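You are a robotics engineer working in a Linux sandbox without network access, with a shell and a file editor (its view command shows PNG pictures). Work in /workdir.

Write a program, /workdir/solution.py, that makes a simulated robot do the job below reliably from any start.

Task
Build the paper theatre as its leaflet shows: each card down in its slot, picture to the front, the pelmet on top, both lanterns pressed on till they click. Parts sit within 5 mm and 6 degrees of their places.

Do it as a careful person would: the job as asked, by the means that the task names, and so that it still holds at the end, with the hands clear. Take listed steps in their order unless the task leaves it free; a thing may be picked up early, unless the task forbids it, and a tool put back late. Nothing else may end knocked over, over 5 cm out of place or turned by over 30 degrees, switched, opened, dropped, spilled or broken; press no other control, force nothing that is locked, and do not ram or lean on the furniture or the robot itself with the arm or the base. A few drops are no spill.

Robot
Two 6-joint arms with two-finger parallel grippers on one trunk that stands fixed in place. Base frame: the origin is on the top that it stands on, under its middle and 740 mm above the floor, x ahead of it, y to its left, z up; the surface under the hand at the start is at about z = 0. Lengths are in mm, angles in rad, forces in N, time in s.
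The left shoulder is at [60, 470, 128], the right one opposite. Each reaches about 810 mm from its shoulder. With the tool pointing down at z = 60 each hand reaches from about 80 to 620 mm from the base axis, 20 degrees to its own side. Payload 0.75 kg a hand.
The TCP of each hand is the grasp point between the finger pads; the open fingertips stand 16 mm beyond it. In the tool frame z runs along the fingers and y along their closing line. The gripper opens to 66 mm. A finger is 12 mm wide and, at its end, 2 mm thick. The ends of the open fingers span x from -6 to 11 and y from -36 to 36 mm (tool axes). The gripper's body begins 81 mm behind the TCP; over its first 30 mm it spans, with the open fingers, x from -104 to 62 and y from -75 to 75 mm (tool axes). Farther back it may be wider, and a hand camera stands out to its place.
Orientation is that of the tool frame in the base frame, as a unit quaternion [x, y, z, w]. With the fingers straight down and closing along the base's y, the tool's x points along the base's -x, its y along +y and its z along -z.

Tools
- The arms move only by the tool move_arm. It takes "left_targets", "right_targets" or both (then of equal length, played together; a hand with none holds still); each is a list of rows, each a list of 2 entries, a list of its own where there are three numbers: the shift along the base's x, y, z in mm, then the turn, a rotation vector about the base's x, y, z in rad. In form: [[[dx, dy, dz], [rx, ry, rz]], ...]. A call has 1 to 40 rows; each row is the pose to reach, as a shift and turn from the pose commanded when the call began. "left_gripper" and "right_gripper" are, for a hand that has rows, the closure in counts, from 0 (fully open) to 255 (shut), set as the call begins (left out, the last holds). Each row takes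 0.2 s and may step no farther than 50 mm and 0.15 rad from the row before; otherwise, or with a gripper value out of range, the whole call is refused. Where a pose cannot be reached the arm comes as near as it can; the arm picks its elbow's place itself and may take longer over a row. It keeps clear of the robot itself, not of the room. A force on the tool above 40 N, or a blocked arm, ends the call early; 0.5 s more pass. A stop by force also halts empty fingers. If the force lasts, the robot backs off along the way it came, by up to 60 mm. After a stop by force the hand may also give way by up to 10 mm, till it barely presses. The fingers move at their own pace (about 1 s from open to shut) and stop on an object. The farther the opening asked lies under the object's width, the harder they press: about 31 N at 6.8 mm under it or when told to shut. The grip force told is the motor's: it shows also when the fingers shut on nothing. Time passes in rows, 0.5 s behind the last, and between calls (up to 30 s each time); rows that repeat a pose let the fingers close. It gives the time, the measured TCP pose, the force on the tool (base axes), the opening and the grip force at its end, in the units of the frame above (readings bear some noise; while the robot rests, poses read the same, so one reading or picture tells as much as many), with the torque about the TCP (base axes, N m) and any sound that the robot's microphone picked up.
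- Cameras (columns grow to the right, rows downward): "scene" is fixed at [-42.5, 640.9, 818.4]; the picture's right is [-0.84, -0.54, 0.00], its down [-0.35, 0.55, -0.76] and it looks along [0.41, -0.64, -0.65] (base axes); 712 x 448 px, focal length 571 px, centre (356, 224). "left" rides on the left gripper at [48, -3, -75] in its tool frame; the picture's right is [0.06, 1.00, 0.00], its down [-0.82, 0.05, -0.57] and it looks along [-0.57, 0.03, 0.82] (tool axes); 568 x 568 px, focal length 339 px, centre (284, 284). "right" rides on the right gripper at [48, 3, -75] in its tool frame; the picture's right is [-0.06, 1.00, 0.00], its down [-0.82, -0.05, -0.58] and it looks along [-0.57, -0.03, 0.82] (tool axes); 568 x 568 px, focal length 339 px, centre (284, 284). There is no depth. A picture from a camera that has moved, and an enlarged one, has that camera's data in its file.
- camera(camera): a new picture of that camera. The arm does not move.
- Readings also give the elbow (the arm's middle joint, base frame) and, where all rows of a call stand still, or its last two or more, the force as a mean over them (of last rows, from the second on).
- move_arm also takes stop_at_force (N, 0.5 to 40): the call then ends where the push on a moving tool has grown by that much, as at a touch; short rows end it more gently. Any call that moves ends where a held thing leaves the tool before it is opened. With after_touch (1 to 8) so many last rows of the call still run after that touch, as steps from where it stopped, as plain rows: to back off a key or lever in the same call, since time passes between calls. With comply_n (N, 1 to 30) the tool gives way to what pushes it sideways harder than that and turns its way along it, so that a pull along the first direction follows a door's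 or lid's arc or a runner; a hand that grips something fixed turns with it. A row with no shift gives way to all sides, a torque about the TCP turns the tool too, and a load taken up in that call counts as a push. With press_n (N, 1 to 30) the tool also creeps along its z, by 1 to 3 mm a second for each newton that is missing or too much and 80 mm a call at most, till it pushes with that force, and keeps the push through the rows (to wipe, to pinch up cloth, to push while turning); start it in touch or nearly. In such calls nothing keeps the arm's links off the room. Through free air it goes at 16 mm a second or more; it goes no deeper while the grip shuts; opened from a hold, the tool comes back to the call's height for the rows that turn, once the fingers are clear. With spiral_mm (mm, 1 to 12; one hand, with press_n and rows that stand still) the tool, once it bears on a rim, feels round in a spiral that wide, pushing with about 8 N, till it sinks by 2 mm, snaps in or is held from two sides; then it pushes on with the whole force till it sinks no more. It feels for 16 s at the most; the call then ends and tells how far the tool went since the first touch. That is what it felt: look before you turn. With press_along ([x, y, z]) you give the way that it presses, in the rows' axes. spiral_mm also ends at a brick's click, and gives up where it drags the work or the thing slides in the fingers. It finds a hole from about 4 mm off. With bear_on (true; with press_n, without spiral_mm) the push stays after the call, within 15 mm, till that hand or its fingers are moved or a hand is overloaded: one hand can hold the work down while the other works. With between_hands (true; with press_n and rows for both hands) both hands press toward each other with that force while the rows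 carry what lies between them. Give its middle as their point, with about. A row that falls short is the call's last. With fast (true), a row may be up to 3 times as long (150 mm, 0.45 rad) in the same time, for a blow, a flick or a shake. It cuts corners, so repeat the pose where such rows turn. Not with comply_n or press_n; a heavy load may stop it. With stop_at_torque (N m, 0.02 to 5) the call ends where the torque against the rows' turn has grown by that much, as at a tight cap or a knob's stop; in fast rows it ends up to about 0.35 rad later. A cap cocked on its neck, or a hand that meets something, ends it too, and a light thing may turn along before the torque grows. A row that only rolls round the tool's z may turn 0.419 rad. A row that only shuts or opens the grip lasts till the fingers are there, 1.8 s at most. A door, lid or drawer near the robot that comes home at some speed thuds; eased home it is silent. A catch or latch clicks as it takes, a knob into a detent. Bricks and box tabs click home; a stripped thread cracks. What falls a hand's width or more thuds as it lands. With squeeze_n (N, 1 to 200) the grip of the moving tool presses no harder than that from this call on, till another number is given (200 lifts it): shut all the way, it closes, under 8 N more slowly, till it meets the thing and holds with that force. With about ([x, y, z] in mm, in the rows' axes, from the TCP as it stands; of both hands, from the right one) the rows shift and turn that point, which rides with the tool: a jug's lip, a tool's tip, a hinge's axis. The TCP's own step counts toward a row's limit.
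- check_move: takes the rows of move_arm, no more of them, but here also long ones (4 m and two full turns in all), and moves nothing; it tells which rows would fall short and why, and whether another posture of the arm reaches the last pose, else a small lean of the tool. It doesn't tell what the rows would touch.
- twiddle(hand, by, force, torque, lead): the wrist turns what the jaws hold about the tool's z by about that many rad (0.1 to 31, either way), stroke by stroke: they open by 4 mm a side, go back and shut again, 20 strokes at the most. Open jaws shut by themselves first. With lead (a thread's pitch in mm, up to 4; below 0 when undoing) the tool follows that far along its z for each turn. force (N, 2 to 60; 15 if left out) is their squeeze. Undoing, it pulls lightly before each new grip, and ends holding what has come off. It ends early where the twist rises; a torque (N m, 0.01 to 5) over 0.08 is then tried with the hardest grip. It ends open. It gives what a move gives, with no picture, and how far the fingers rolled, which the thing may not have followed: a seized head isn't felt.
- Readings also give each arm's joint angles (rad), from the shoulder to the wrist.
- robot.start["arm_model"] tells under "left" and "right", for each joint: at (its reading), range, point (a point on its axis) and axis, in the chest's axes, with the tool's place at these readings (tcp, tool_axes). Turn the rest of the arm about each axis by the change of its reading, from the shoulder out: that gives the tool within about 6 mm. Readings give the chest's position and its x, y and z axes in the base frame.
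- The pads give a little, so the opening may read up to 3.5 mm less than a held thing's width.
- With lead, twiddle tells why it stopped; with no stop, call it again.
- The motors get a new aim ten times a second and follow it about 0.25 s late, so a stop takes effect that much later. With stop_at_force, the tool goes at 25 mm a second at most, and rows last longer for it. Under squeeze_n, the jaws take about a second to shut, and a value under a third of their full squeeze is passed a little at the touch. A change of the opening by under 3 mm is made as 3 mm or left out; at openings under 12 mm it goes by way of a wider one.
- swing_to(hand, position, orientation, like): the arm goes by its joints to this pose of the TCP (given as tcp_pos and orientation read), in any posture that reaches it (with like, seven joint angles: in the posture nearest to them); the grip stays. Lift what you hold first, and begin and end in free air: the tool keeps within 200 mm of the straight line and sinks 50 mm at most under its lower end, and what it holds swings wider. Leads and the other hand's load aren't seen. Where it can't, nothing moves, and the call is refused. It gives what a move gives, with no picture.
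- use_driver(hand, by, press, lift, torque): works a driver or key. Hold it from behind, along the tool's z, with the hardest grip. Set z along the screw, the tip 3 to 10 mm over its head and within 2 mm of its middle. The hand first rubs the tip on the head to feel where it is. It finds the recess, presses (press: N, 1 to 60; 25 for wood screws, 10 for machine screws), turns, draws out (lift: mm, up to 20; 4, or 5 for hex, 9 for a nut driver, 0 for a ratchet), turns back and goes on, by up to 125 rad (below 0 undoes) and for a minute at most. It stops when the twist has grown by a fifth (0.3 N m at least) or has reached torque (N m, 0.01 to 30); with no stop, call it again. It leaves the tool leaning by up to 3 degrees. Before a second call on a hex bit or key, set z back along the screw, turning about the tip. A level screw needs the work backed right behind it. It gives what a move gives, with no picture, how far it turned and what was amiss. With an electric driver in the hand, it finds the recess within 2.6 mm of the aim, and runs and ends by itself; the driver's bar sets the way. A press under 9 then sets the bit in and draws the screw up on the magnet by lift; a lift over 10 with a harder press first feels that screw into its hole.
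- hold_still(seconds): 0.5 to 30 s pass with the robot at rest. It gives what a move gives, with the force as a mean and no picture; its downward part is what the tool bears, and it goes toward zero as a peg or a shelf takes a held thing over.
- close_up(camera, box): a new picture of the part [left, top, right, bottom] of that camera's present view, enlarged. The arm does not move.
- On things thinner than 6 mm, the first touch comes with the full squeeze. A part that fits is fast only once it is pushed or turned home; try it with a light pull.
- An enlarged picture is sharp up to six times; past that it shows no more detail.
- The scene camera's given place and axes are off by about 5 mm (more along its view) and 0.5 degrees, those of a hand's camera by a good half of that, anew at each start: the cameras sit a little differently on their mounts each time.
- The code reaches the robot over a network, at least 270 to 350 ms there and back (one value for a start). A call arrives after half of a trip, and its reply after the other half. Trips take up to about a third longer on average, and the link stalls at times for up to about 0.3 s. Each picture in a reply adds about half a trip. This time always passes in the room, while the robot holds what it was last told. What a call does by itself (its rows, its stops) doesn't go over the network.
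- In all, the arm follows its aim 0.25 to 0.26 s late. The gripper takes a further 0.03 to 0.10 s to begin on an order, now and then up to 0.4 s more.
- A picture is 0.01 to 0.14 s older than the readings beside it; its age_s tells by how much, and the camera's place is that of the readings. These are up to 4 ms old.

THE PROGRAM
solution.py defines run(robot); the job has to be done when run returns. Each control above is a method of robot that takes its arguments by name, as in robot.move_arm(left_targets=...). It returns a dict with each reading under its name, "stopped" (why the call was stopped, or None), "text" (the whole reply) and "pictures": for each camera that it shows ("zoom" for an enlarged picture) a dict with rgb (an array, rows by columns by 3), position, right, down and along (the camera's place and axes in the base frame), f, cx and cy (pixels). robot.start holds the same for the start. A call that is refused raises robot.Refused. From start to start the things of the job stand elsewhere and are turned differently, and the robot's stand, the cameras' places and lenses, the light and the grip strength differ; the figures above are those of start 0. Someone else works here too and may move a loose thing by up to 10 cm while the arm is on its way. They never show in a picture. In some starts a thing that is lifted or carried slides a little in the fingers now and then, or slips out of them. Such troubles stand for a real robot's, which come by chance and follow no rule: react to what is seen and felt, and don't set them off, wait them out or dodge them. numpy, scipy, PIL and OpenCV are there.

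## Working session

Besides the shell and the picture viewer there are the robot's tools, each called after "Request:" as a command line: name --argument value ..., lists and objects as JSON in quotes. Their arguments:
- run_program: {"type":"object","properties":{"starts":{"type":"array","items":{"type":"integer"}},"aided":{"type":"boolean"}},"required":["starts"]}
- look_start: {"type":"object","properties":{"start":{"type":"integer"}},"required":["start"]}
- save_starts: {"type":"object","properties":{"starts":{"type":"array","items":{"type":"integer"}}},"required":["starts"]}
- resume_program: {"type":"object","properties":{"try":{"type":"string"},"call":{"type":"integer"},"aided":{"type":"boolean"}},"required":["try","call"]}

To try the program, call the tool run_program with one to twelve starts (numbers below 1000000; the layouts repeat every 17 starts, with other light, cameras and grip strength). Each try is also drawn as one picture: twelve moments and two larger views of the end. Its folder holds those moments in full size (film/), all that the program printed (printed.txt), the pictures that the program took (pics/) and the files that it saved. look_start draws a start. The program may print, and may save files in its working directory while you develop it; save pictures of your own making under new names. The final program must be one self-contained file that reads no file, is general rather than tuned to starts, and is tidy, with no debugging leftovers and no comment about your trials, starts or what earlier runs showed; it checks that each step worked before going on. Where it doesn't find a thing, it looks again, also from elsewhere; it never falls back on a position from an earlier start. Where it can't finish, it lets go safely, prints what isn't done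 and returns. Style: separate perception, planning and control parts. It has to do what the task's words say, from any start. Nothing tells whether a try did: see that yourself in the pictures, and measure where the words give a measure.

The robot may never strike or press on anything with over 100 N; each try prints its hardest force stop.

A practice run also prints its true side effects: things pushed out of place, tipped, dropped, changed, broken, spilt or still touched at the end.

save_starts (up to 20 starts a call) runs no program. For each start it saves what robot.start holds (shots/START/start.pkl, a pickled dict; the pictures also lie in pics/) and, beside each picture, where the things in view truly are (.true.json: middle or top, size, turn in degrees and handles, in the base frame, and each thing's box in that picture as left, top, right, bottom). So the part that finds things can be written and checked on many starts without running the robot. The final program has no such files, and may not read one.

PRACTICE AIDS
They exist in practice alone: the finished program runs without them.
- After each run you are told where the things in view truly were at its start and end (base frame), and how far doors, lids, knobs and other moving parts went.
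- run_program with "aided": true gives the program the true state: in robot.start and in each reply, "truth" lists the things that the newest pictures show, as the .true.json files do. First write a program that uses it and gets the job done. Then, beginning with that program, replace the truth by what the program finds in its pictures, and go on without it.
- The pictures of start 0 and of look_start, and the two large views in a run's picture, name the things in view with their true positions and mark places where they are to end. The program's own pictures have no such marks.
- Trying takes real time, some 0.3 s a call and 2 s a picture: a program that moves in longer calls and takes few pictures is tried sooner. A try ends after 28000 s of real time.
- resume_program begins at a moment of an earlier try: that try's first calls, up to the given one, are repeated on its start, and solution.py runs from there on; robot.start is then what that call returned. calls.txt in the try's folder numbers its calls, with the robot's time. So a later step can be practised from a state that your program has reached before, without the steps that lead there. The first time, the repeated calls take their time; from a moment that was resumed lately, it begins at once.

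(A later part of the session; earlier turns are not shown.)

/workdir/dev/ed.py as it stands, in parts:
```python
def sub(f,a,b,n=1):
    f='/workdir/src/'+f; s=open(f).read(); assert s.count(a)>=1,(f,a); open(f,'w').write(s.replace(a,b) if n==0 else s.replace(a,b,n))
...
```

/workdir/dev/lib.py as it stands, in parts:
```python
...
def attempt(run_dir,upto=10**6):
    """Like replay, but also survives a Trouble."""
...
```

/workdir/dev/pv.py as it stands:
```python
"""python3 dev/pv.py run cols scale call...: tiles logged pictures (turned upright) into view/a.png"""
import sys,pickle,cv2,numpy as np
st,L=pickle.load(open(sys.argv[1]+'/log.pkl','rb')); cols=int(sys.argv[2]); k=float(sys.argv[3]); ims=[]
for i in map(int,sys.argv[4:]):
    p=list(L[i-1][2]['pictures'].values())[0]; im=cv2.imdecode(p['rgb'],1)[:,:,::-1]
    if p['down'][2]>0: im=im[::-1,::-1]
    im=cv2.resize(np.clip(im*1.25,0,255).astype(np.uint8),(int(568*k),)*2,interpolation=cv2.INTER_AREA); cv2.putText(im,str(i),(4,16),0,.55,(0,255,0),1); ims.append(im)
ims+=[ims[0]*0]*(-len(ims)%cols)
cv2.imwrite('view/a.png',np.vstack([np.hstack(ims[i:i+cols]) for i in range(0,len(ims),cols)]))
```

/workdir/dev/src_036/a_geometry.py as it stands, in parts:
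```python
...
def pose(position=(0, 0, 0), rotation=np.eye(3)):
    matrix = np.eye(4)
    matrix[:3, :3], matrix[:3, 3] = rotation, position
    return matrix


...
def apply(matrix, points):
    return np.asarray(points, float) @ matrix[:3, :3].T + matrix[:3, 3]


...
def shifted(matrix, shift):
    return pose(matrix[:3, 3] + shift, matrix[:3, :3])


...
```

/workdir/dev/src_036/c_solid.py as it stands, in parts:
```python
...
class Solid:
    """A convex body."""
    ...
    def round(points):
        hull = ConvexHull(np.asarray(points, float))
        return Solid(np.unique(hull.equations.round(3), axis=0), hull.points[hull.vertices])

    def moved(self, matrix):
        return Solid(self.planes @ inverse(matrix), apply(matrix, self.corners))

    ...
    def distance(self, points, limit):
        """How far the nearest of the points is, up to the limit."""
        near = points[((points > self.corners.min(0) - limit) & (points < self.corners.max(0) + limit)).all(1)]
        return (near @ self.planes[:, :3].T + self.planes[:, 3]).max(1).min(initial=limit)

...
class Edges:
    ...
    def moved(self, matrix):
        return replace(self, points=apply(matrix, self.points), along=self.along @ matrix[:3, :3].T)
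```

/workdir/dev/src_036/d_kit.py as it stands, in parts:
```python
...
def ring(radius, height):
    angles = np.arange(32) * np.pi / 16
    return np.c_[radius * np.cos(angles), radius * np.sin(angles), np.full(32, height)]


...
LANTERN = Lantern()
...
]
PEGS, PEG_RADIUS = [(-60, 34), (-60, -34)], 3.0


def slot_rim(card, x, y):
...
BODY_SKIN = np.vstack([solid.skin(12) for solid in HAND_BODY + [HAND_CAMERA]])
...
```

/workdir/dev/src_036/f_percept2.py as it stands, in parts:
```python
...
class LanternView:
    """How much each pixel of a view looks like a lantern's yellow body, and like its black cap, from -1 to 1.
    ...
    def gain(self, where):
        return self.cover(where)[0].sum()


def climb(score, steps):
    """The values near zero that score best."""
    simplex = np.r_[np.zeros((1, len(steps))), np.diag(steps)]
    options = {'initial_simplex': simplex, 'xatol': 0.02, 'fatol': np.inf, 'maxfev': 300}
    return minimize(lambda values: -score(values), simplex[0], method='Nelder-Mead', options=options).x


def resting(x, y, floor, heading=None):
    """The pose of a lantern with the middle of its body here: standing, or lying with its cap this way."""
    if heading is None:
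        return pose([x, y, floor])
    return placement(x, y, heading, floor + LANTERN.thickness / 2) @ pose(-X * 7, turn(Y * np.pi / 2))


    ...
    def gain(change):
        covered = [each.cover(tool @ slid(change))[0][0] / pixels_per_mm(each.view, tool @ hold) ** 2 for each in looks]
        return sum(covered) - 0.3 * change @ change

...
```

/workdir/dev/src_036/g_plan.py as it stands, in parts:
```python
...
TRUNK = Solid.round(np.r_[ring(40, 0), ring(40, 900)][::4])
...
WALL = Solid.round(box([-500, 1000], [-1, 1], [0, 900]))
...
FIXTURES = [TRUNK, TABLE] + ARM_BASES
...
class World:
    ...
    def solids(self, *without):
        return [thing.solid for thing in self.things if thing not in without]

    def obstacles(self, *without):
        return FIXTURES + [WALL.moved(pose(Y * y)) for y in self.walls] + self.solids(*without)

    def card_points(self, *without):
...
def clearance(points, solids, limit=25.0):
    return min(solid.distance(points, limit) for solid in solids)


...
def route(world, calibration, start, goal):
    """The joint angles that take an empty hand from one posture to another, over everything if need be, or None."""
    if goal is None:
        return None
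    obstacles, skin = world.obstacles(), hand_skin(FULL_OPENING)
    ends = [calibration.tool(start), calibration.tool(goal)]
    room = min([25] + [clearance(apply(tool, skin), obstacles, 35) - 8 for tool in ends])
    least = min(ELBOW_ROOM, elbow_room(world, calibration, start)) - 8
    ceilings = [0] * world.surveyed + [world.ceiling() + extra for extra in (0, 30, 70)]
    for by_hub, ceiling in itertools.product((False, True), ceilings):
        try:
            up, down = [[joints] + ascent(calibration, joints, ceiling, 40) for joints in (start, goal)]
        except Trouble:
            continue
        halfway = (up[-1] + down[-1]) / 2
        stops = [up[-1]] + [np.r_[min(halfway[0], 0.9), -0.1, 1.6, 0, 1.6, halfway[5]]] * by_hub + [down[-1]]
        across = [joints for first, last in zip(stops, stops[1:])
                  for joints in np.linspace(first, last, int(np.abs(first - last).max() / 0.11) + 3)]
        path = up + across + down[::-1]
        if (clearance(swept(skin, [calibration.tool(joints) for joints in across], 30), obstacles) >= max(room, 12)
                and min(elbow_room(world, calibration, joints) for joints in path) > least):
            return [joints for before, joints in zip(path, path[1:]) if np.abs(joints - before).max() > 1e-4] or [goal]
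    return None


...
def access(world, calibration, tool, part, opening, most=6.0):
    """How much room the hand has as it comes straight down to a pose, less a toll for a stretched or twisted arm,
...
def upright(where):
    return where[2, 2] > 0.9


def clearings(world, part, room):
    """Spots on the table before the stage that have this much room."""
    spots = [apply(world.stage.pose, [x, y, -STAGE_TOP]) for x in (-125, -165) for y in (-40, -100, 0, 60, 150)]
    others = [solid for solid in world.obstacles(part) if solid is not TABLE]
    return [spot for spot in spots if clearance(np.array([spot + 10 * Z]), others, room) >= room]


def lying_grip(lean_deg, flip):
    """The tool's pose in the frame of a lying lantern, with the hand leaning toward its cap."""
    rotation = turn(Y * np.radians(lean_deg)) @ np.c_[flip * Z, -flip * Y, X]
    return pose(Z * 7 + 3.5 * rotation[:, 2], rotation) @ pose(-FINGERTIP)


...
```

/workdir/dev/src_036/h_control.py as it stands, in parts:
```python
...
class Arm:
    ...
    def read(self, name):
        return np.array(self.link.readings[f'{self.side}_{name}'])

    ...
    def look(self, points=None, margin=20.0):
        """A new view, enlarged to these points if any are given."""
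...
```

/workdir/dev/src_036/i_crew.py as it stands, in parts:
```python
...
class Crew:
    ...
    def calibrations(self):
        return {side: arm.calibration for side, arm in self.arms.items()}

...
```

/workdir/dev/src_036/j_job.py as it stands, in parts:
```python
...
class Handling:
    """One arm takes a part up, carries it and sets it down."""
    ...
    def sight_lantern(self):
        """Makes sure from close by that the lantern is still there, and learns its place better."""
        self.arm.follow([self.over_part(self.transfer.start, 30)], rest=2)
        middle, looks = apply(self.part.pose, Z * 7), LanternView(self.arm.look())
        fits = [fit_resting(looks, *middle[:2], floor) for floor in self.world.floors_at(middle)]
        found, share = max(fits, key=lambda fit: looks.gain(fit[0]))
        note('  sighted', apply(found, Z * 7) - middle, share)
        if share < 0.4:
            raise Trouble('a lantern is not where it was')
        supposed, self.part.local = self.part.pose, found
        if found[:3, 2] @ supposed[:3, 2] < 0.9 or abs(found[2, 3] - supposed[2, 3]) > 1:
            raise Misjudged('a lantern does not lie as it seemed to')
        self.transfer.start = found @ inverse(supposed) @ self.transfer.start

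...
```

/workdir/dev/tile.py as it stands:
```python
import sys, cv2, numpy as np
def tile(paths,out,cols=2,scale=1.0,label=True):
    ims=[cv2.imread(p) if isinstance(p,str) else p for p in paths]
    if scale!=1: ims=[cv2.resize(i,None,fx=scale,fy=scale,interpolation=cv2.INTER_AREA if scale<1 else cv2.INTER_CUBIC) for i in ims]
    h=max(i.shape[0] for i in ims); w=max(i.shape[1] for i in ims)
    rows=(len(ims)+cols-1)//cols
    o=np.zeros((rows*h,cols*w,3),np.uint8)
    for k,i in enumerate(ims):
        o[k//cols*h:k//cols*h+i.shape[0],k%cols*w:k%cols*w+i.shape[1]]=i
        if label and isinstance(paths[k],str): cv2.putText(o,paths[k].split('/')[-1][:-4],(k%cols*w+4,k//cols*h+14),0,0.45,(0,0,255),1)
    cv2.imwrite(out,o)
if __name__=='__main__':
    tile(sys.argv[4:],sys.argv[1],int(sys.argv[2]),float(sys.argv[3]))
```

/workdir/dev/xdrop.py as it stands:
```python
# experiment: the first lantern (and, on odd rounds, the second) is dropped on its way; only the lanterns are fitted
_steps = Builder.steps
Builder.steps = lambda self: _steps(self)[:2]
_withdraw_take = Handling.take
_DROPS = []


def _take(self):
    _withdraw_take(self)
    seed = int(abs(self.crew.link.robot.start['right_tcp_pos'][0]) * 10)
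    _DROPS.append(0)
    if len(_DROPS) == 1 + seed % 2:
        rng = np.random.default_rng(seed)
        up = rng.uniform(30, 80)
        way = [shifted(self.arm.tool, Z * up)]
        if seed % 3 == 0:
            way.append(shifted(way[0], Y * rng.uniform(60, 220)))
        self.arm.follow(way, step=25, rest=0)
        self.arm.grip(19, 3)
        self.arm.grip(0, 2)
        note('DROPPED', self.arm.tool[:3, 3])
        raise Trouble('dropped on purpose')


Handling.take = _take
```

View /workdir/view/a.png

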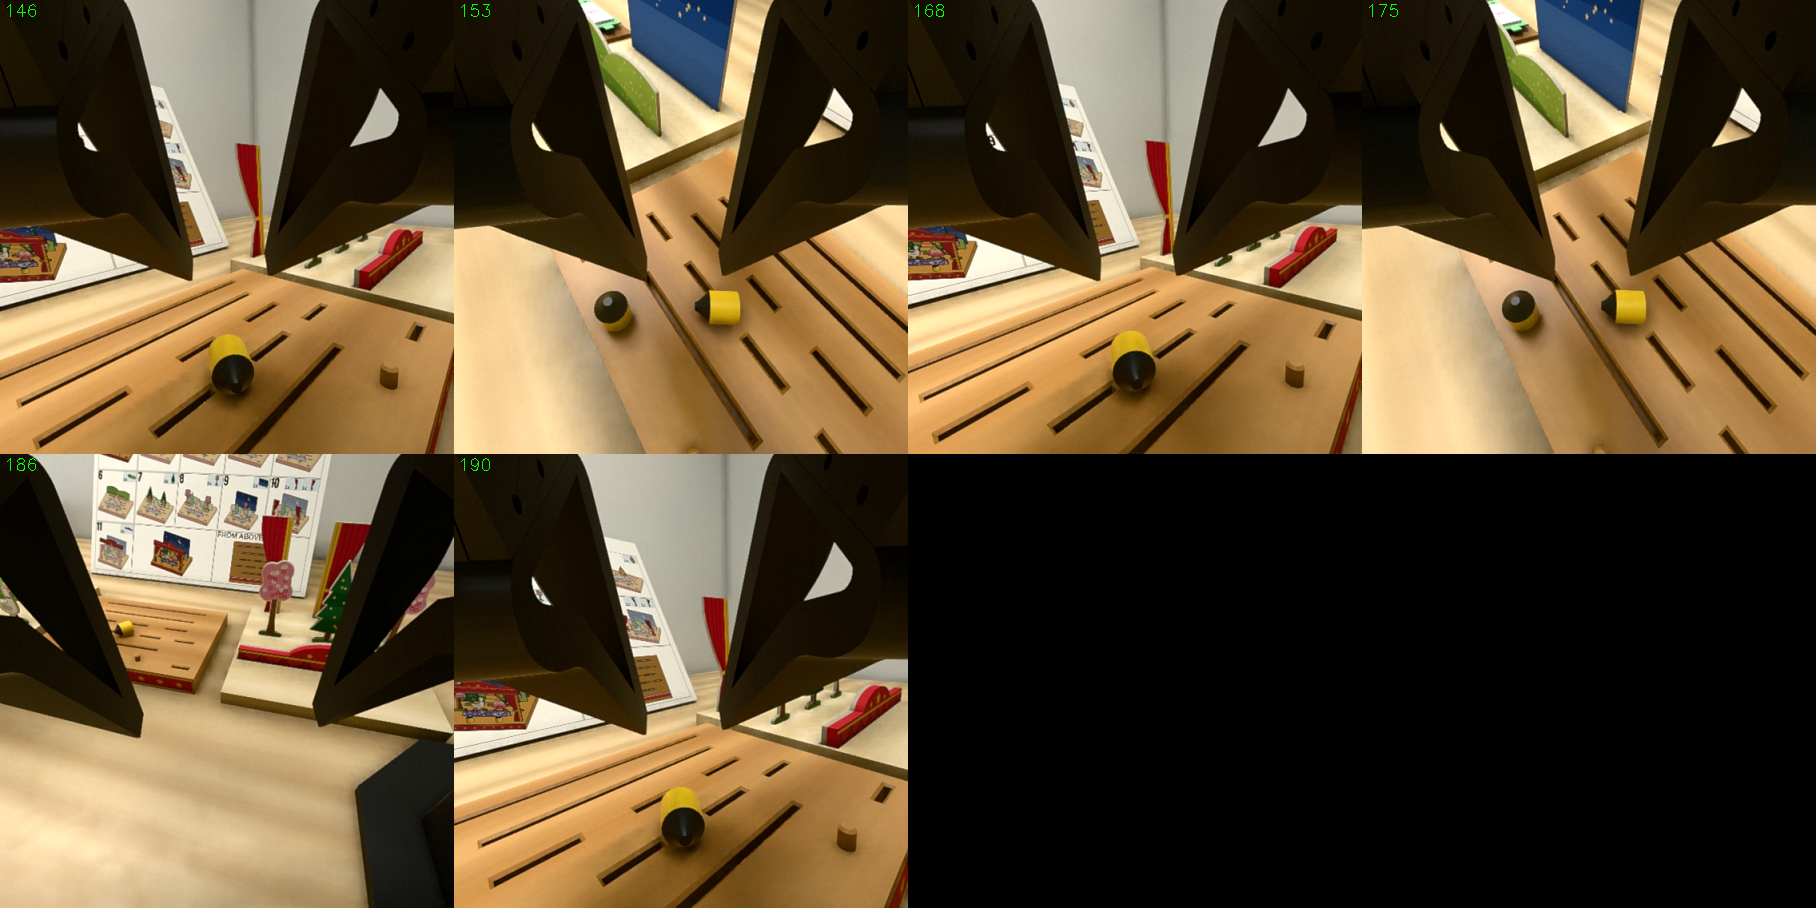

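```bash
cd /workdir && grep -n "FAULT\|DROPPED\|AGAIN\|righting\|plan \|sighted\|rack\|calibrate" runs/036_start9/notes.txt | cut -c1-140 | head -24; cat > /tmp/a.py <<'E'
exec(open('dev/lib.py').read())
exec(open('dev/xdrop.py').read())
b=attempt('runs/036_start9',125)
w=b.world; cals=b.crew.calibrations()
print(w.stage.pose[:3,3])
for part in b.lanterns:
    print(part.pose[:3,3],part.pose[:3,2], clearings(w,part,40))
    obstacles=w.obstacles(part)
    for side in cals:
      for flip in (1,-1):
        row=[]
        for lean in (45,35,25,15,0,-15,-30):
            tool=part.pose@lying_grip(lean,flip)
            c=clearance(apply(tool, BODY_SKIN), obstacles)
            r=access(w,cals[side],shifted(tool,Z*3),part,LANTERN.span,3)
            row.append('%5.1f/%s'%(c,'  -- ' if r is None else '%5.1f'%(r[0]-0.3/r[1][0][4])))
        print(side,flip,' '.join(row))
E
python3 /tmp/a.py 2>&1 | tail -14
```

```text
1:[17] calibrate right [ 240.6  -103.41   22.  ] [3.05 2.98 4.72 2.78 2.55 4.03 5.36]
2:[33] calibrate left [ 255.63 -109.47   22.  ] [5.63 3.38 3.05 4.77 6.39 4.51 4.07]
4:[37] rack 0 [255.72 135.93  15.86] 0.83
5:[39] rack 1 [ 263.8  -340.92   15.64] 0.74
12:[41] plan lantern right tilt 0.00 56.00
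13:[45]   sighted [-0.34 -0.18  0.  ] 0.87
25:[61] DROPPED [ 192.29 -316.58   92.85]
26:[61] FAULT dropped on purpose 
40:[74] plan lantern right tilt 30.00 0.00
41:[74] righting [ 124.27 -204.82    8.  ] [-1.  0.  0.]
42:[77]   sighted [ 0.75 -0.1   0.  ] 0.87
65:[103] plan lantern right tilt 0.00 56.00
66:[107]   sighted [-13.61   0.62   1.  ] 0.80
67:[107] FAULT a lantern does not lie as it seemed to 
68:[109] FAULT a lantern lies out of reach 
73:[111] FAULT a lantern lies out of reach 
76:[113] FAULT a lantern lies out of reach 
80:[115] FAULT a lantern lies out of reach 
84:[117] FAULT a lantern lies out of reach 
88:[119] FAULT a lantern lies out of reach 
91:[121] FAULT a lantern lies out of reach 
99:[123] FAULT a lantern lies out of reach 
103:[125] FAULT a lantern lies out of reach 
112:    transfer, self.goal = plan_righting(crew.world, crew.calibrations(), crew.permits, part)
Stopped: a lantern lies out of reach. Not done: lantern, lantern.
[ 240.68 -102.86   22.  ]
[ 173.42 -229.09    8.  ] [0.98 0.19 0.  ] [array([ 116.33, -144.83,    0.  ]), array([ 115.69, -104.83,    0.  ]), array([114.75, -44.84,   0.  ]), array([113.33,  45.15,   0.  ]), array([  76.33, -145.46,    0.  ]), array([  75.7 , -105.46,    0.  ]), array([ 74.75, -45.47,   0.  ]), array([73.33, 44.52,  0.  ])]
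left 1  -1.2/  --    6.2/  --   12.6/  --   25.0/  --   25.0/  --   25.0/  --   25.0/  -- 
left -1  -0.5/  --    0.6/  --    8.0/  --   11.8/  --   21.2/  --   25.0/  --   25.0/  -- 
right 1  -1.2/ -8.4   6.2/ -8.1  12.6/ -8.1  25.0/ -8.0  25.0/ -7.3  25.0/ -8.6  25.0/ -7.6
right -1  -0.5/ -7.5   0.6/ -7.1   8.0/ -6.3  11.8/ -6.2  21.2/ -7.1  25.0/ -8.2  25.0/ -7.9
[ 124.38 -203.33    8.  ] [-1.  0.  0.] [array([ 116.33, -144.83,    0.  ]), array([ 117.27, -204.82,    0.  ]), array([ 115.69, -104.83,    0.  ]), array([114.75, -44.84,   0.  ]), array([113.33,  45.15,   0.  ]), array([  76.33, -145.46,    0.  ]), array([  77.28, -205.45,    0.  ]), array([  75.7 , -105.46,    0.  ]), array([ 74.75, -45.47,   0.  ]), array([73.33, 44.52,  0.  ])]
left 1  24.3/  --   25.0/  --   25.0/  --   25.0/  --   25.0/  --   21.6/  --   19.7/  -- 
left -1   4.4/  --   25.0/  --   25.0/  --   25.0/  --   25.0/  --   25.0/  --   25.0/  -- 
right 1  24.3/  2.2  25.0/  2.2  25.0/  2.2  25.0/  2.3  25.0/  2.3  21.6/  2.5  19.7/  2.6
right -1   4.4/  2.6  25.0/  2.5  25.0/  2.5  25.0/  2.4  25.0/  2.3  25.0/  2.2  25.0/  2.2
```

```bash
cd /workdir && cat > /tmp/b.py <<'E'
import sys
exec(open('dev/lib.py').read())
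if '036' in sys.argv[1]: exec(open('dev/xdrop.py').read())
orig=Handling.sight_lantern
_fr=fit_resting
def both(looks,x,y,floor):
    def lying(heading): return lambda change: resting(x + change[0], y + change[1], floor, heading + change[2] / 10)
    def standing(change): return resting(x + change[0], y + change[1], floor)
    def fitted(guess, steps): return guess(climb(lambda change: looks.gain(guess(change)), steps))
    guesses = sorted(map(lying, np.arange(12) * np.pi / 6), key=lambda guess: -looks.gain(guess(np.zeros(3))))
    ly=max([fitted(guess, [2, 2, 2]) for guess in guesses[:3]],key=looks.gain); st=fitted(standing,[2,2])
    return [(round(looks.gain(w)),round(float(np.linalg.norm(apply(w,Z*7)[:2]-[x,y])),1)) for w in (ly,st)]
state={}
def fr(looks,x,y,floor):
    if state.get('on'): sys.stderr.write('%s call %d supposed %s floor %s lying/standing %s\n'%(sys.argv[1],len(_LOG),'up' if state['up'] else 'lying',floor,both(looks,x,y,floor)))
    return _fr(looks,x,y,floor)
fit_resting=fr
def sl(self):
    state.update(on=True,up=upright(self.part.pose))
    try: orig(self)
    finally: state['on']=False
Handling.sight_lantern=sl
attempt(sys.argv[1],int(sys.argv[2]))
E
(for s in 3 9 2 4; do python3 /tmp/b.py runs/036_start$s 400 2>&1 | grep supposed; done) > /tmp/o1 & (for s in 1 5 6 8 11 13; do python3 /tmp/b.py runs/036_start$s 400 2>&1 | grep supposed; done) > /tmp/o2; wait; cat /tmp/o1 /tmp/o2 | sed 's/runs.036_start//'
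```

```text
3 call 46 supposed up floor 16.0 lying/standing [(-322, 2.9), (1494, 0.3)]
3 call 119 supposed up floor 16.0 lying/standing [(-653, 6.3), (1376, 0.3)]
3 call 146 supposed lying floor 22.0 lying/standing [(3387, 1.6), (4558, 18.8)]
3 call 153 supposed up floor 22.0 lying/standing [(431, 39.0), (-443, 13.3)]
3 call 168 supposed lying floor 22.0 lying/standing [(3424, 1.5), (4690, 19.0)]
3 call 175 supposed up floor 22.0 lying/standing [(-811, 6.1), (-300, 11.8)]
3 call 190 supposed lying floor 22.0 lying/standing [(3352, 3.2), (4570, 18.9)]
9 call 45 supposed up floor 16.0 lying/standing [(-336, 3.3), (1535, 0.4)]
9 call 77 supposed lying floor 16.0 lying/standing [(1611, 0.8), (-885, 14.3)]
9 call 107 supposed up floor 0.0 lying/standing [(1590, 13.6), (936, 1.6)]
2 call 45 supposed up floor 16.0 lying/standing [(234, 257.9), (769, 41.8)]
2 call 55 supposed up floor 16.0 lying/standing [(-432, 2.0), (1704, 0.1)]
2 call 83 supposed up floor 22.0 lying/standing [(19, 6.8), (1819, 0.8)]
2 call 106 supposed up floor 22.0 lying/standing [(-233, 6.4), (1745, 0.5)]
2 call 129 supposed up floor 22.0 lying/standing [(-47, 5.8), (1625, 0.6)]
2 call 150 supposed up floor 22.0 lying/standing [(-64, 6.7), (1723, 0.6)]
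2 call 172 supposed up floor 22.0 lying/standing [(-109, 5.9), (1630, 0.3)]
2 call 193 supposed up floor 22.0 lying/standing [(-92, 6.4), (1716, 0.2)]
2 call 215 supposed up floor 22.0 lying/standing [(47, 7.6), (1589, 0.5)]
2 call 236 supposed up floor 22.0 lying/standing [(75, 6.9), (1632, 0.7)]
2 call 257 supposed up floor 22.0 lying/standing [(-106, 6.8), (1652, 0.2)]
2 call 279 supposed up floor 22.0 lying/standing [(134, 11.3), (1613, 0.4)]
2 call 327 supposed lying floor 16.0 lying/standing [(3260, 3.0), (-393, 17.5)]
2 call 355 supposed up floor 0.0 lying/standing [(-274, 7.4), (1728, 0.3)]
4 call 43 supposed up floor 16.0 lying/standing [(-588, 3.2), (1563, 0.3)]
4 call 94 supposed lying floor 16.0 lying/standing [(2227, 2.3), (704, 32.6)]
4 call 119 supposed lying floor 16.0 lying/standing [(2106, 1.5), (712, 13.0)]
4 call 131 supposed lying floor 16.0 lying/standing [(2061, 1.9), (601, 9.8)]
4 call 160 supposed lying floor 0.0 lying/standing [(1582, 0.8), (-484, 6.2)]
4 call 191 supposed up floor 0.0 lying/standing [(-614, 8.0), (1564, 0.3)]
1 call 46 supposed up floor 16.0 lying/standing [(-381, 11.5), (1613, 1.0)]
1 call 91 supposed up floor 16.0 lying/standing [(-424, 2.5), (1631, 0.4)]
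1 call 116 supposed up floor 16.0 lying/standing [(-469, 3.3), (1788, 1.0)]
5 call 47 supposed up floor 16.0 lying/standing [(-739, 5.9), (1379, 0.6)]
5 call 96 supposed up floor 16.0 lying/standing [(-366, 3.5), (1475, 0.5)]
5 call 125 supposed lying floor 0.0 lying/standing [(3011, 1.5), (-795, 15.5)]
5 call 156 supposed up floor 0.0 lying/standing [(-95, 12.1), (1568, 0.8)]
6 call 44 supposed up floor 16.0 lying/standing [(-497, 2.8), (1518, 0.2)]
6 call 71 supposed up floor 16.0 lying/standing [(-484, 2.6), (1643, 0.6)]
8 call 47 supposed up floor 16.0 lying/standing [(135, 13.4), (1571, 0.8)]
8 call 93 supposed up floor 16.0 lying/standing [(-372, 6.2), (1480, 0.8)]
8 call 123 supposed lying floor 0.0 lying/standing [(3316, 3.3), (-326, 13.7)]
8 call 151 supposed up floor 0.0 lying/standing [(-219, 6.7), (1593, 1.2)]
11 call 45 supposed up floor 16.0 lying/standing [(-411, 1.7), (1732, 0.5)]
13 call 46 supposed up floor 16.0 lying/standing [(136, 148.9), (-518, 38.4)]
13 call 56 supposed up floor 16.0 lying/standing [(-629, 6.2), (1465, 0.1)]
13 call 82 supposed up floor 16.0 lying/standing [(1773, 21.5), (1431, 0.6)]
13 call 90 supposed lying floor 16.0 lying/standing [(2598, 1.2), (1074, 13.7)]
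13 call 95 supposed lying floor 16.0 lying/standing [(2255, 1.4), (1520, 20.2)]
13 call 123 supposed lying floor 0.0 lying/standing [(2881, 0.5), (-646, 14.0)]
13 call 152 supposed up floor 0.0 lying/standing [(-188, 10.5), (1559, 0.3)]
13 call 200 supposed up floor 16.0 lying/standing [(-227, 8.0), (1416, 0.6)]
```

```bash
cd /workdir && grep -n "FAULT\|DROPPED\|AGAIN\|righting\|plan \|sighted\|gripped" runs/036_start2/notes.txt | cut -c1-140 | sed -n 1,22p; sed -n '/^\[83\]/,/^\[106\]/p' runs/036_start2/notes.txt | cut -c1-130; python3 dev/pv.py runs/036_start2 3 0.8 83 106 279
```

```text
13:[41] plan lantern right tilt 0.00 56.00
14:[45]   sighted [ 33.6  -24.84   0.  ] -0.17
15:[45] FAULT a lantern is not where it was 
20:[51] plan lantern right tilt 0.00 56.00
21:[55]   sighted [ 0.04 -0.11  0.  ] 0.95
33:[68] gripped 15.20 [0.26 0.73 1.04 0.23 0.25 0.34]
34:[72] DROPPED [240.64 -96.46  83.87]
35:[72] FAULT dropped on purpose 
40:[79] plan lantern right tilt 0.00 56.00
41:[83]   sighted [ 0.54 -0.64  0.  ] 0.96
50:[93] gripped 20.60 [ 1.44 -0.1   1.46 -0.18 -0.27 -0.12]
51:[93] FAULT the lantern is not where it was 
58:[101] plan lantern right tilt 0.00 56.00
59:[106]   sighted [0.45 0.24 0.  ] 0.95
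68:[116] gripped 20.60 [-0.17 -0.84  0.16 -0.03 -0.07 -0.12]
69:[116] FAULT the lantern is not where it was 
72:[124] plan lantern right tilt 0.00 56.00
73:[129]   sighted [0.57 0.25 0.  ] 0.94
81:[138] gripped 20.40 [ 0.84 -0.46  0.67 -0.08  0.04  0.4 ]
82:[138] FAULT the lantern is not where it was 
86:[146] plan lantern right tilt 0.00 56.00
87:[150]   sighted [ 0.54 -0.18  0.  ] 0.94
[83]   sighted [ 0.54 -0.64  0.  ] 0.96
[85]     lower [-0.07  0.66 25.38] 0.00 [2.6 2.3 6. ]
[86]     lower [ 0.12  0.39 22.47] 0.00 [1.1 1.2 6.5]
[87]     lower [-0.26  0.46 19.37] 0.00 [1.2 1.7 6.7]
[88]     lower [-0.3   0.4  15.68] 0.00 [0.8 2.4 7. ]
[89]     lower [-0.18  0.38 12.08] 0.00 [1.5 2.3 7.3]
[90]     lower [-0.04  1.05  7.48] 0.00 [1.8 2.7 6.3]
[91]     lower [-0.36  0.52  3.5 ] 0.00 [1.1 1.8 5.2]
[92]     lower [-0.9   0.43 -0.24] 0.00 [2.  4.6 6.3]
[93] gripped 20.60 [ 1.44 -0.1   1.46 -0.18 -0.27 -0.12]
[93] FAULT the lantern is not where it was 
[98]   stage [ 2.25 -0.88  0.23 -0.03  0.05  0.93] 1.00 344
[101]   lantern [ 209.61 -248.22   24.  ] [ 0.36 -0.93  0.  ] 0.39
[101]   lantern [ 267.74 -287.22   24.  ] [-0.63  0.78  0.  ] -0.47
[101]   lantern [ 268.43 -272.29   24.  ] [-0.6  0.8  0. ] -0.49
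[101]   lantern [ 265.49 -219.93   24.  ] [-0.89  0.46  0.  ] -0.49
[101]   lantern [238.6  -98.85  29.  ] [0. 0. 1.] 0.76
[101] plan lantern right tilt 0.00 56.00
[106]   sighted [0.45 0.24 0.  ] 0.95
```

View /workdir/view/a.png

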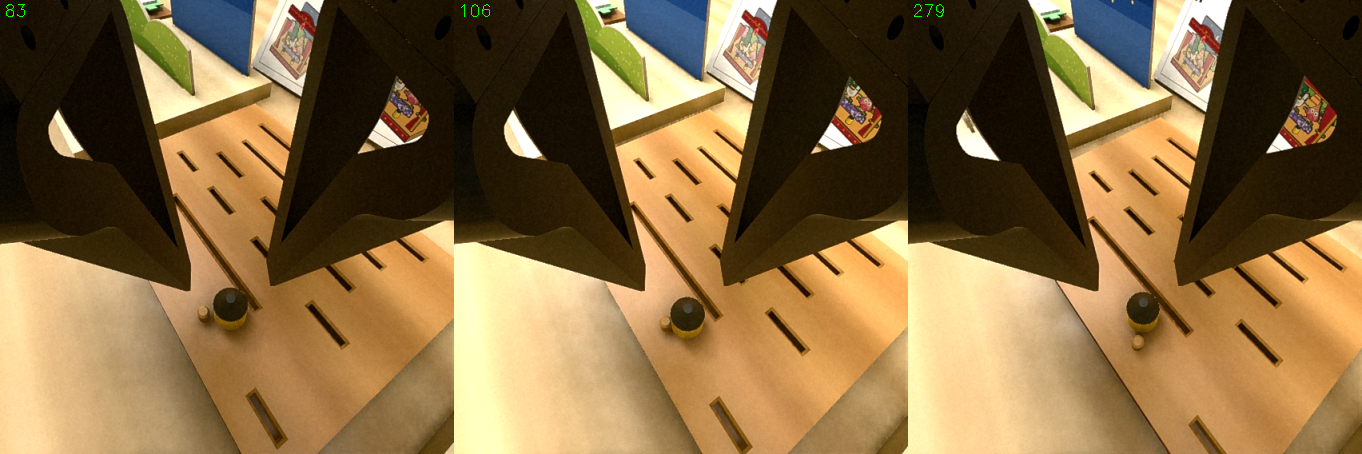

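```bash
cd /workdir && cat > /tmp/e.py <<'E'
exec(open('dev/ed.py').read())
sub('src/g_plan.py',"""    room = min([25] + [clearance(apply(tool, skin), obstacles, 35) - 8 for tool in ends])
""","""    hands = np.vstack([apply(calibration.tool(joints), skin) for joints in (start, goal)])
    room = max(clearance(hands, obstacles, 33) - 8, TRUNK.distance(hands, 14) - 2)
""")
sub('src/g_plan.py',"""    ends = [calibration.tool(start), calibration.tool(goal)]
""","")
sub('src/g_plan.py',">= max(room, 12)",">= room")
sub('src/g_plan.py',"""        return FIXTURES + [WALL.moved(pose(Y * y)) for y in self.walls] + self.solids(*without)
""","""        pegs = [PEG.moved(self.stage.pose @ pose([*peg, 0])) for peg in PEGS if self.stage]
        return FIXTURES + [WALL.moved(pose(Y * y)) for y in self.walls] + pegs + self.solids(*without)
""")
sub('src/d_kit.py',"""PEGS, PEG_RADIUS = [(-60, 34), (-60, -34)], 3.0
""","""PEGS, PEG_RADIUS = [(-60, 34), (-60, -34)], 3.0
PEG = Solid.round(np.r_[ring(PEG_RADIUS, 0), ring(PEG_RADIUS, LANTERN.depth)][::4])
""")
sub('src/j_job.py',"LanternView(self.arm.look())","LanternView(self.arm.look(), self.part.pose)")
E
cat dev/ed.py; python3 /tmp/e.py; cat src/a_geometry.py src/b_chain.py src/c_solid.py
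```

```text
def sub(f,a,b,n=1):
    f='/workdir/src/'+f; s=open(f).read(); assert s.count(a)>=1,(f,a); open(f,'w').write(s.replace(a,b) if n==0 else s.replace(a,b,n))
def block(f,start,end,new):
    f='/workdir/src/'+f; s=open(f).read(); a=s.index(start); b=s.index(end,a) if end else len(s); open(f,'w').write(s[:a]+new+s[b:])
# ======================================================================================================
# Geometry: poses are 4 x 4 matrices, lengths in mm, angles in rad
# ======================================================================================================

X, Y, Z = np.eye(3)


def turn(rotvec):
    return cv2.Rodrigues(np.asarray(rotvec, float))[0]


def rotvec_of(rotation):
    return Rotation.from_matrix(rotation).as_rotvec()


def pose(position=(0, 0, 0), rotation=np.eye(3)):
    matrix = np.eye(4)
    matrix[:3, :3], matrix[:3, 3] = rotation, position
    return matrix


def twist(six):
    """The pose given by a shift and a rotation vector."""
    return pose(six[:3], turn(six[3:]))


def inverse(matrix):
    return pose(-matrix[:3, :3].T @ matrix[:3, 3], matrix[:3, :3].T)


def apply(matrix, points):
    return np.asarray(points, float) @ matrix[:3, :3].T + matrix[:3, 3]


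def nudged(matrix, six):
    """The pose shifted along, and turned about, the outer frame's axes."""
    return pose(matrix[:3, 3] + six[:3], turn(six[3:]) @ matrix[:3, :3])


def shifted(matrix, shift):
    return pose(matrix[:3, 3] + shift, matrix[:3, :3])


def gap(start, end):
    """The nudge that leads from one pose to another."""
    return np.r_[end[:3, 3] - start[:3, 3], rotvec_of(end[:3, :3] @ start[:3, :3].T)]


def unit(vectors):
    vectors = np.asarray(vectors, float)
    return vectors / np.maximum(np.linalg.norm(vectors, axis=-1, keepdims=True), 1e-9)


def spread(shift, angle_deg):
    """Six standard deviations: of a shift in mm and of a turn in degrees."""
    return np.r_[np.broadcast_to(shift, 3), np.radians(np.broadcast_to(angle_deg, 3))].astype(float)
class Chain:
    """The kinematics of one arm, as its motors read it."""

    def __init__(self, model, chest):
        moving = [i for i, axis in enumerate(model['axis']) if np.any(axis)]
        self.moving = moving
        self.rest = np.array(model['at'])[moving]
        self.limits = np.array(model['range'])[moving]
        self.points = apply(chest, np.array(model['point'])[moving])
        self.axes = unit(np.array(model['axis'])[moving]) @ chest[:3, :3].T
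        self.home = chest @ pose(model['tcp'], Rotation.from_matrix(np.array(model['tool_axes']).T).as_matrix())

    def walk(self, joints):
        """The tool's pose, and each joint's place and axis."""
        carry, points, axes = np.eye(4), [], []
        for point, axis, angle in zip(self.points, self.axes, joints - self.rest):
            points.append(apply(carry, point))
            axes.append(carry[:3, :3] @ axis)
            rotation = turn(axis * angle)
            carry = carry @ pose(point - rotation @ point, rotation)
        return carry @ self.home, np.array(points), np.array(axes)

    def forward(self, joints):
        return self.walk(joints)[0]

    def jacobian(self, joints):
        tool, points, axes = self.walk(joints)
        return tool, np.c_[np.cross(axes, tool[:3, 3] - points), axes].T

    def solve(self, target, seed):
        """The joint angles near the seed that reach the target, or None."""
        joints, scale = np.array(seed, float), np.r_[1, 1, 1, 200, 200, 200]
        for _ in range(40):
            tool, jacobian = self.jacobian(joints)
            error, jacobian = gap(tool, target) * scale, jacobian * scale[:, None]
            if np.abs(error).max() < 0.01:
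                return joints
            step = np.linalg.solve(jacobian.T @ jacobian + np.eye(6), jacobian.T @ error)
            step *= min(1.0, 0.3 / np.abs(step).max())
            joints = np.clip(joints + step, self.limits[:, 0], self.limits[:, 1])
        return None
@dataclass
class Solid:
    """A convex body."""
    planes: np.ndarray
    corners: np.ndarray

    @staticmethod
    def round(points):
        hull = ConvexHull(np.asarray(points, float))
        return Solid(np.unique(hull.equations.round(3), axis=0), hull.points[hull.vertices])

    def moved(self, matrix):
        return Solid(self.planes @ inverse(matrix), apply(matrix, self.corners))

    def skin(self, step):
        """Points along the body's edges and across its faces."""
        pairs = {tuple(sorted(pair)) for face in ConvexHull(self.corners).simplices
                 for pair in itertools.combinations(face, 2)}
        points = np.r_[self.corners, Edges.of([self.corners[list(pair)] for pair in pairs], step).points]
        return points[np.unique((points / step).round(), axis=0, return_index=True)[1]]

    def distance(self, points, limit):
        """How far the nearest of the points is, up to the limit."""
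        near = points[((points > self.corners.min(0) - limit) & (points < self.corners.max(0) + limit)).all(1)]
        return (near @ self.planes[:, :3].T + self.planes[:, 3]).max(1).min(initial=limit)

    def hides(self, eye, points, margin):
        """Whether the body, grown by the margin, stands between the eye and each point."""
        room = margin - self.planes[:, :3] @ eye - self.planes[:, 3]
        rate = (points - eye) @ self.planes[:, :3].T
        crossing = room / np.where(np.abs(rate) < 1e-9, 1e-9, rate)
        enters = np.where(rate < 0, crossing, 0).max(1)
        leaves = np.where(rate >= 0, crossing, 1).min(1)
        return np.maximum(enters, 0) < np.minimum(leaves, 1)


def box(x, y, z):
    return np.array(list(itertools.product(x, y, z)), float)


PAINT, GREEN, HUE = range(3)    # the tones of a picture: its darkest channel, its green, and green against red


@dataclass
class Edges:
    """Points on edges, with the edges' directions. Seen from outside, the side that is darker in the edge's tone
    lies to the left."""
    points: np.ndarray
    along: np.ndarray
    floor: np.ndarray
    tone: np.ndarray

    @staticmethod
    def of(lines, step, floor=0.0, tone=PAINT):
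        """Samples polylines. The floor is the share of the bright side's tone under which all counts as dark."""
        points, along = [], []
        for line in lines:
            line = np.asarray(line, float)
            for start, end in zip(line, line[1:]):
                count = max(1, round(np.linalg.norm(end - start) / step))
                points += [start + (end - start) * (i + 0.5) / count for i in range(count)]
                along += [unit(end - start)] * count
        return Edges(np.array(points), np.array(along), np.full(len(points), floor), np.full(len(points), tone))

    def __add__(self, other):
        return Edges(*map(np.concatenate, zip(vars(self).values(), vars(other).values())))

    def __getitem__(self, chosen):
        return Edges(*(column[chosen] for column in vars(self).values()))

    def __len__(self):
        return len(self.points)

    def seen_from(self, eye, solids, margin=1.0):
        hidden = [solid.hides(eye, self.points, margin) for solid in solids]
        return ~np.any(hidden, axis=0) if hidden else np.ones(len(self), bool)

    def moved(self, matrix):
        return replace(self, points=apply(matrix, self.points), along=self.along @ matrix[:3, :3].T)Traceback (most recent call last):
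  File "/tmp/e.py", line 2, in <module>
    sub('src/g_plan.py',"""    room = min([25] + [clearance(apply(tool, skin), obstacles, 35) - 8 for tool in ends])
    ~~~^^^^^^^^^^^^^^^^^^^^^^^^^^^^^^^^^^^^^^^^^^^^^^^^^^^^^^^^^^^^^^^^^^^^^^^^^^^^^^^^^^^^^^^^^^^^^^^^^^^^^^^^^^^^^
    ""","""    hands = np.vstack([apply(calibration.tool(joints), skin) for joints in (start, goal)])
    ^^^^^^^^^^^^^^^^^^^^^^^^^^^^^^^^^^^^^^^^^^^^^^^^^^^^^^^^^^^^^^^^^^^^^^^^^^^^^^^^^^^^^^^^^^^^^^^^^
        room = max(clearance(hands, obstacles, 33) - 8, TRUNK.distance(hands, 14) - 2)
        ^^^^^^^^^^^^^^^^^^^^^^^^^^^^^^^^^^^^^^^^^^^^^^^^^^^^^^^^^^^^^^^^^^^^^^^^^^^^^^
    """)
    ^^^^
  File "<string>", line 2, in sub
FileNotFoundError: [Errno 2] No such file or directory: '/workdir/src/src/g_plan.py'
```

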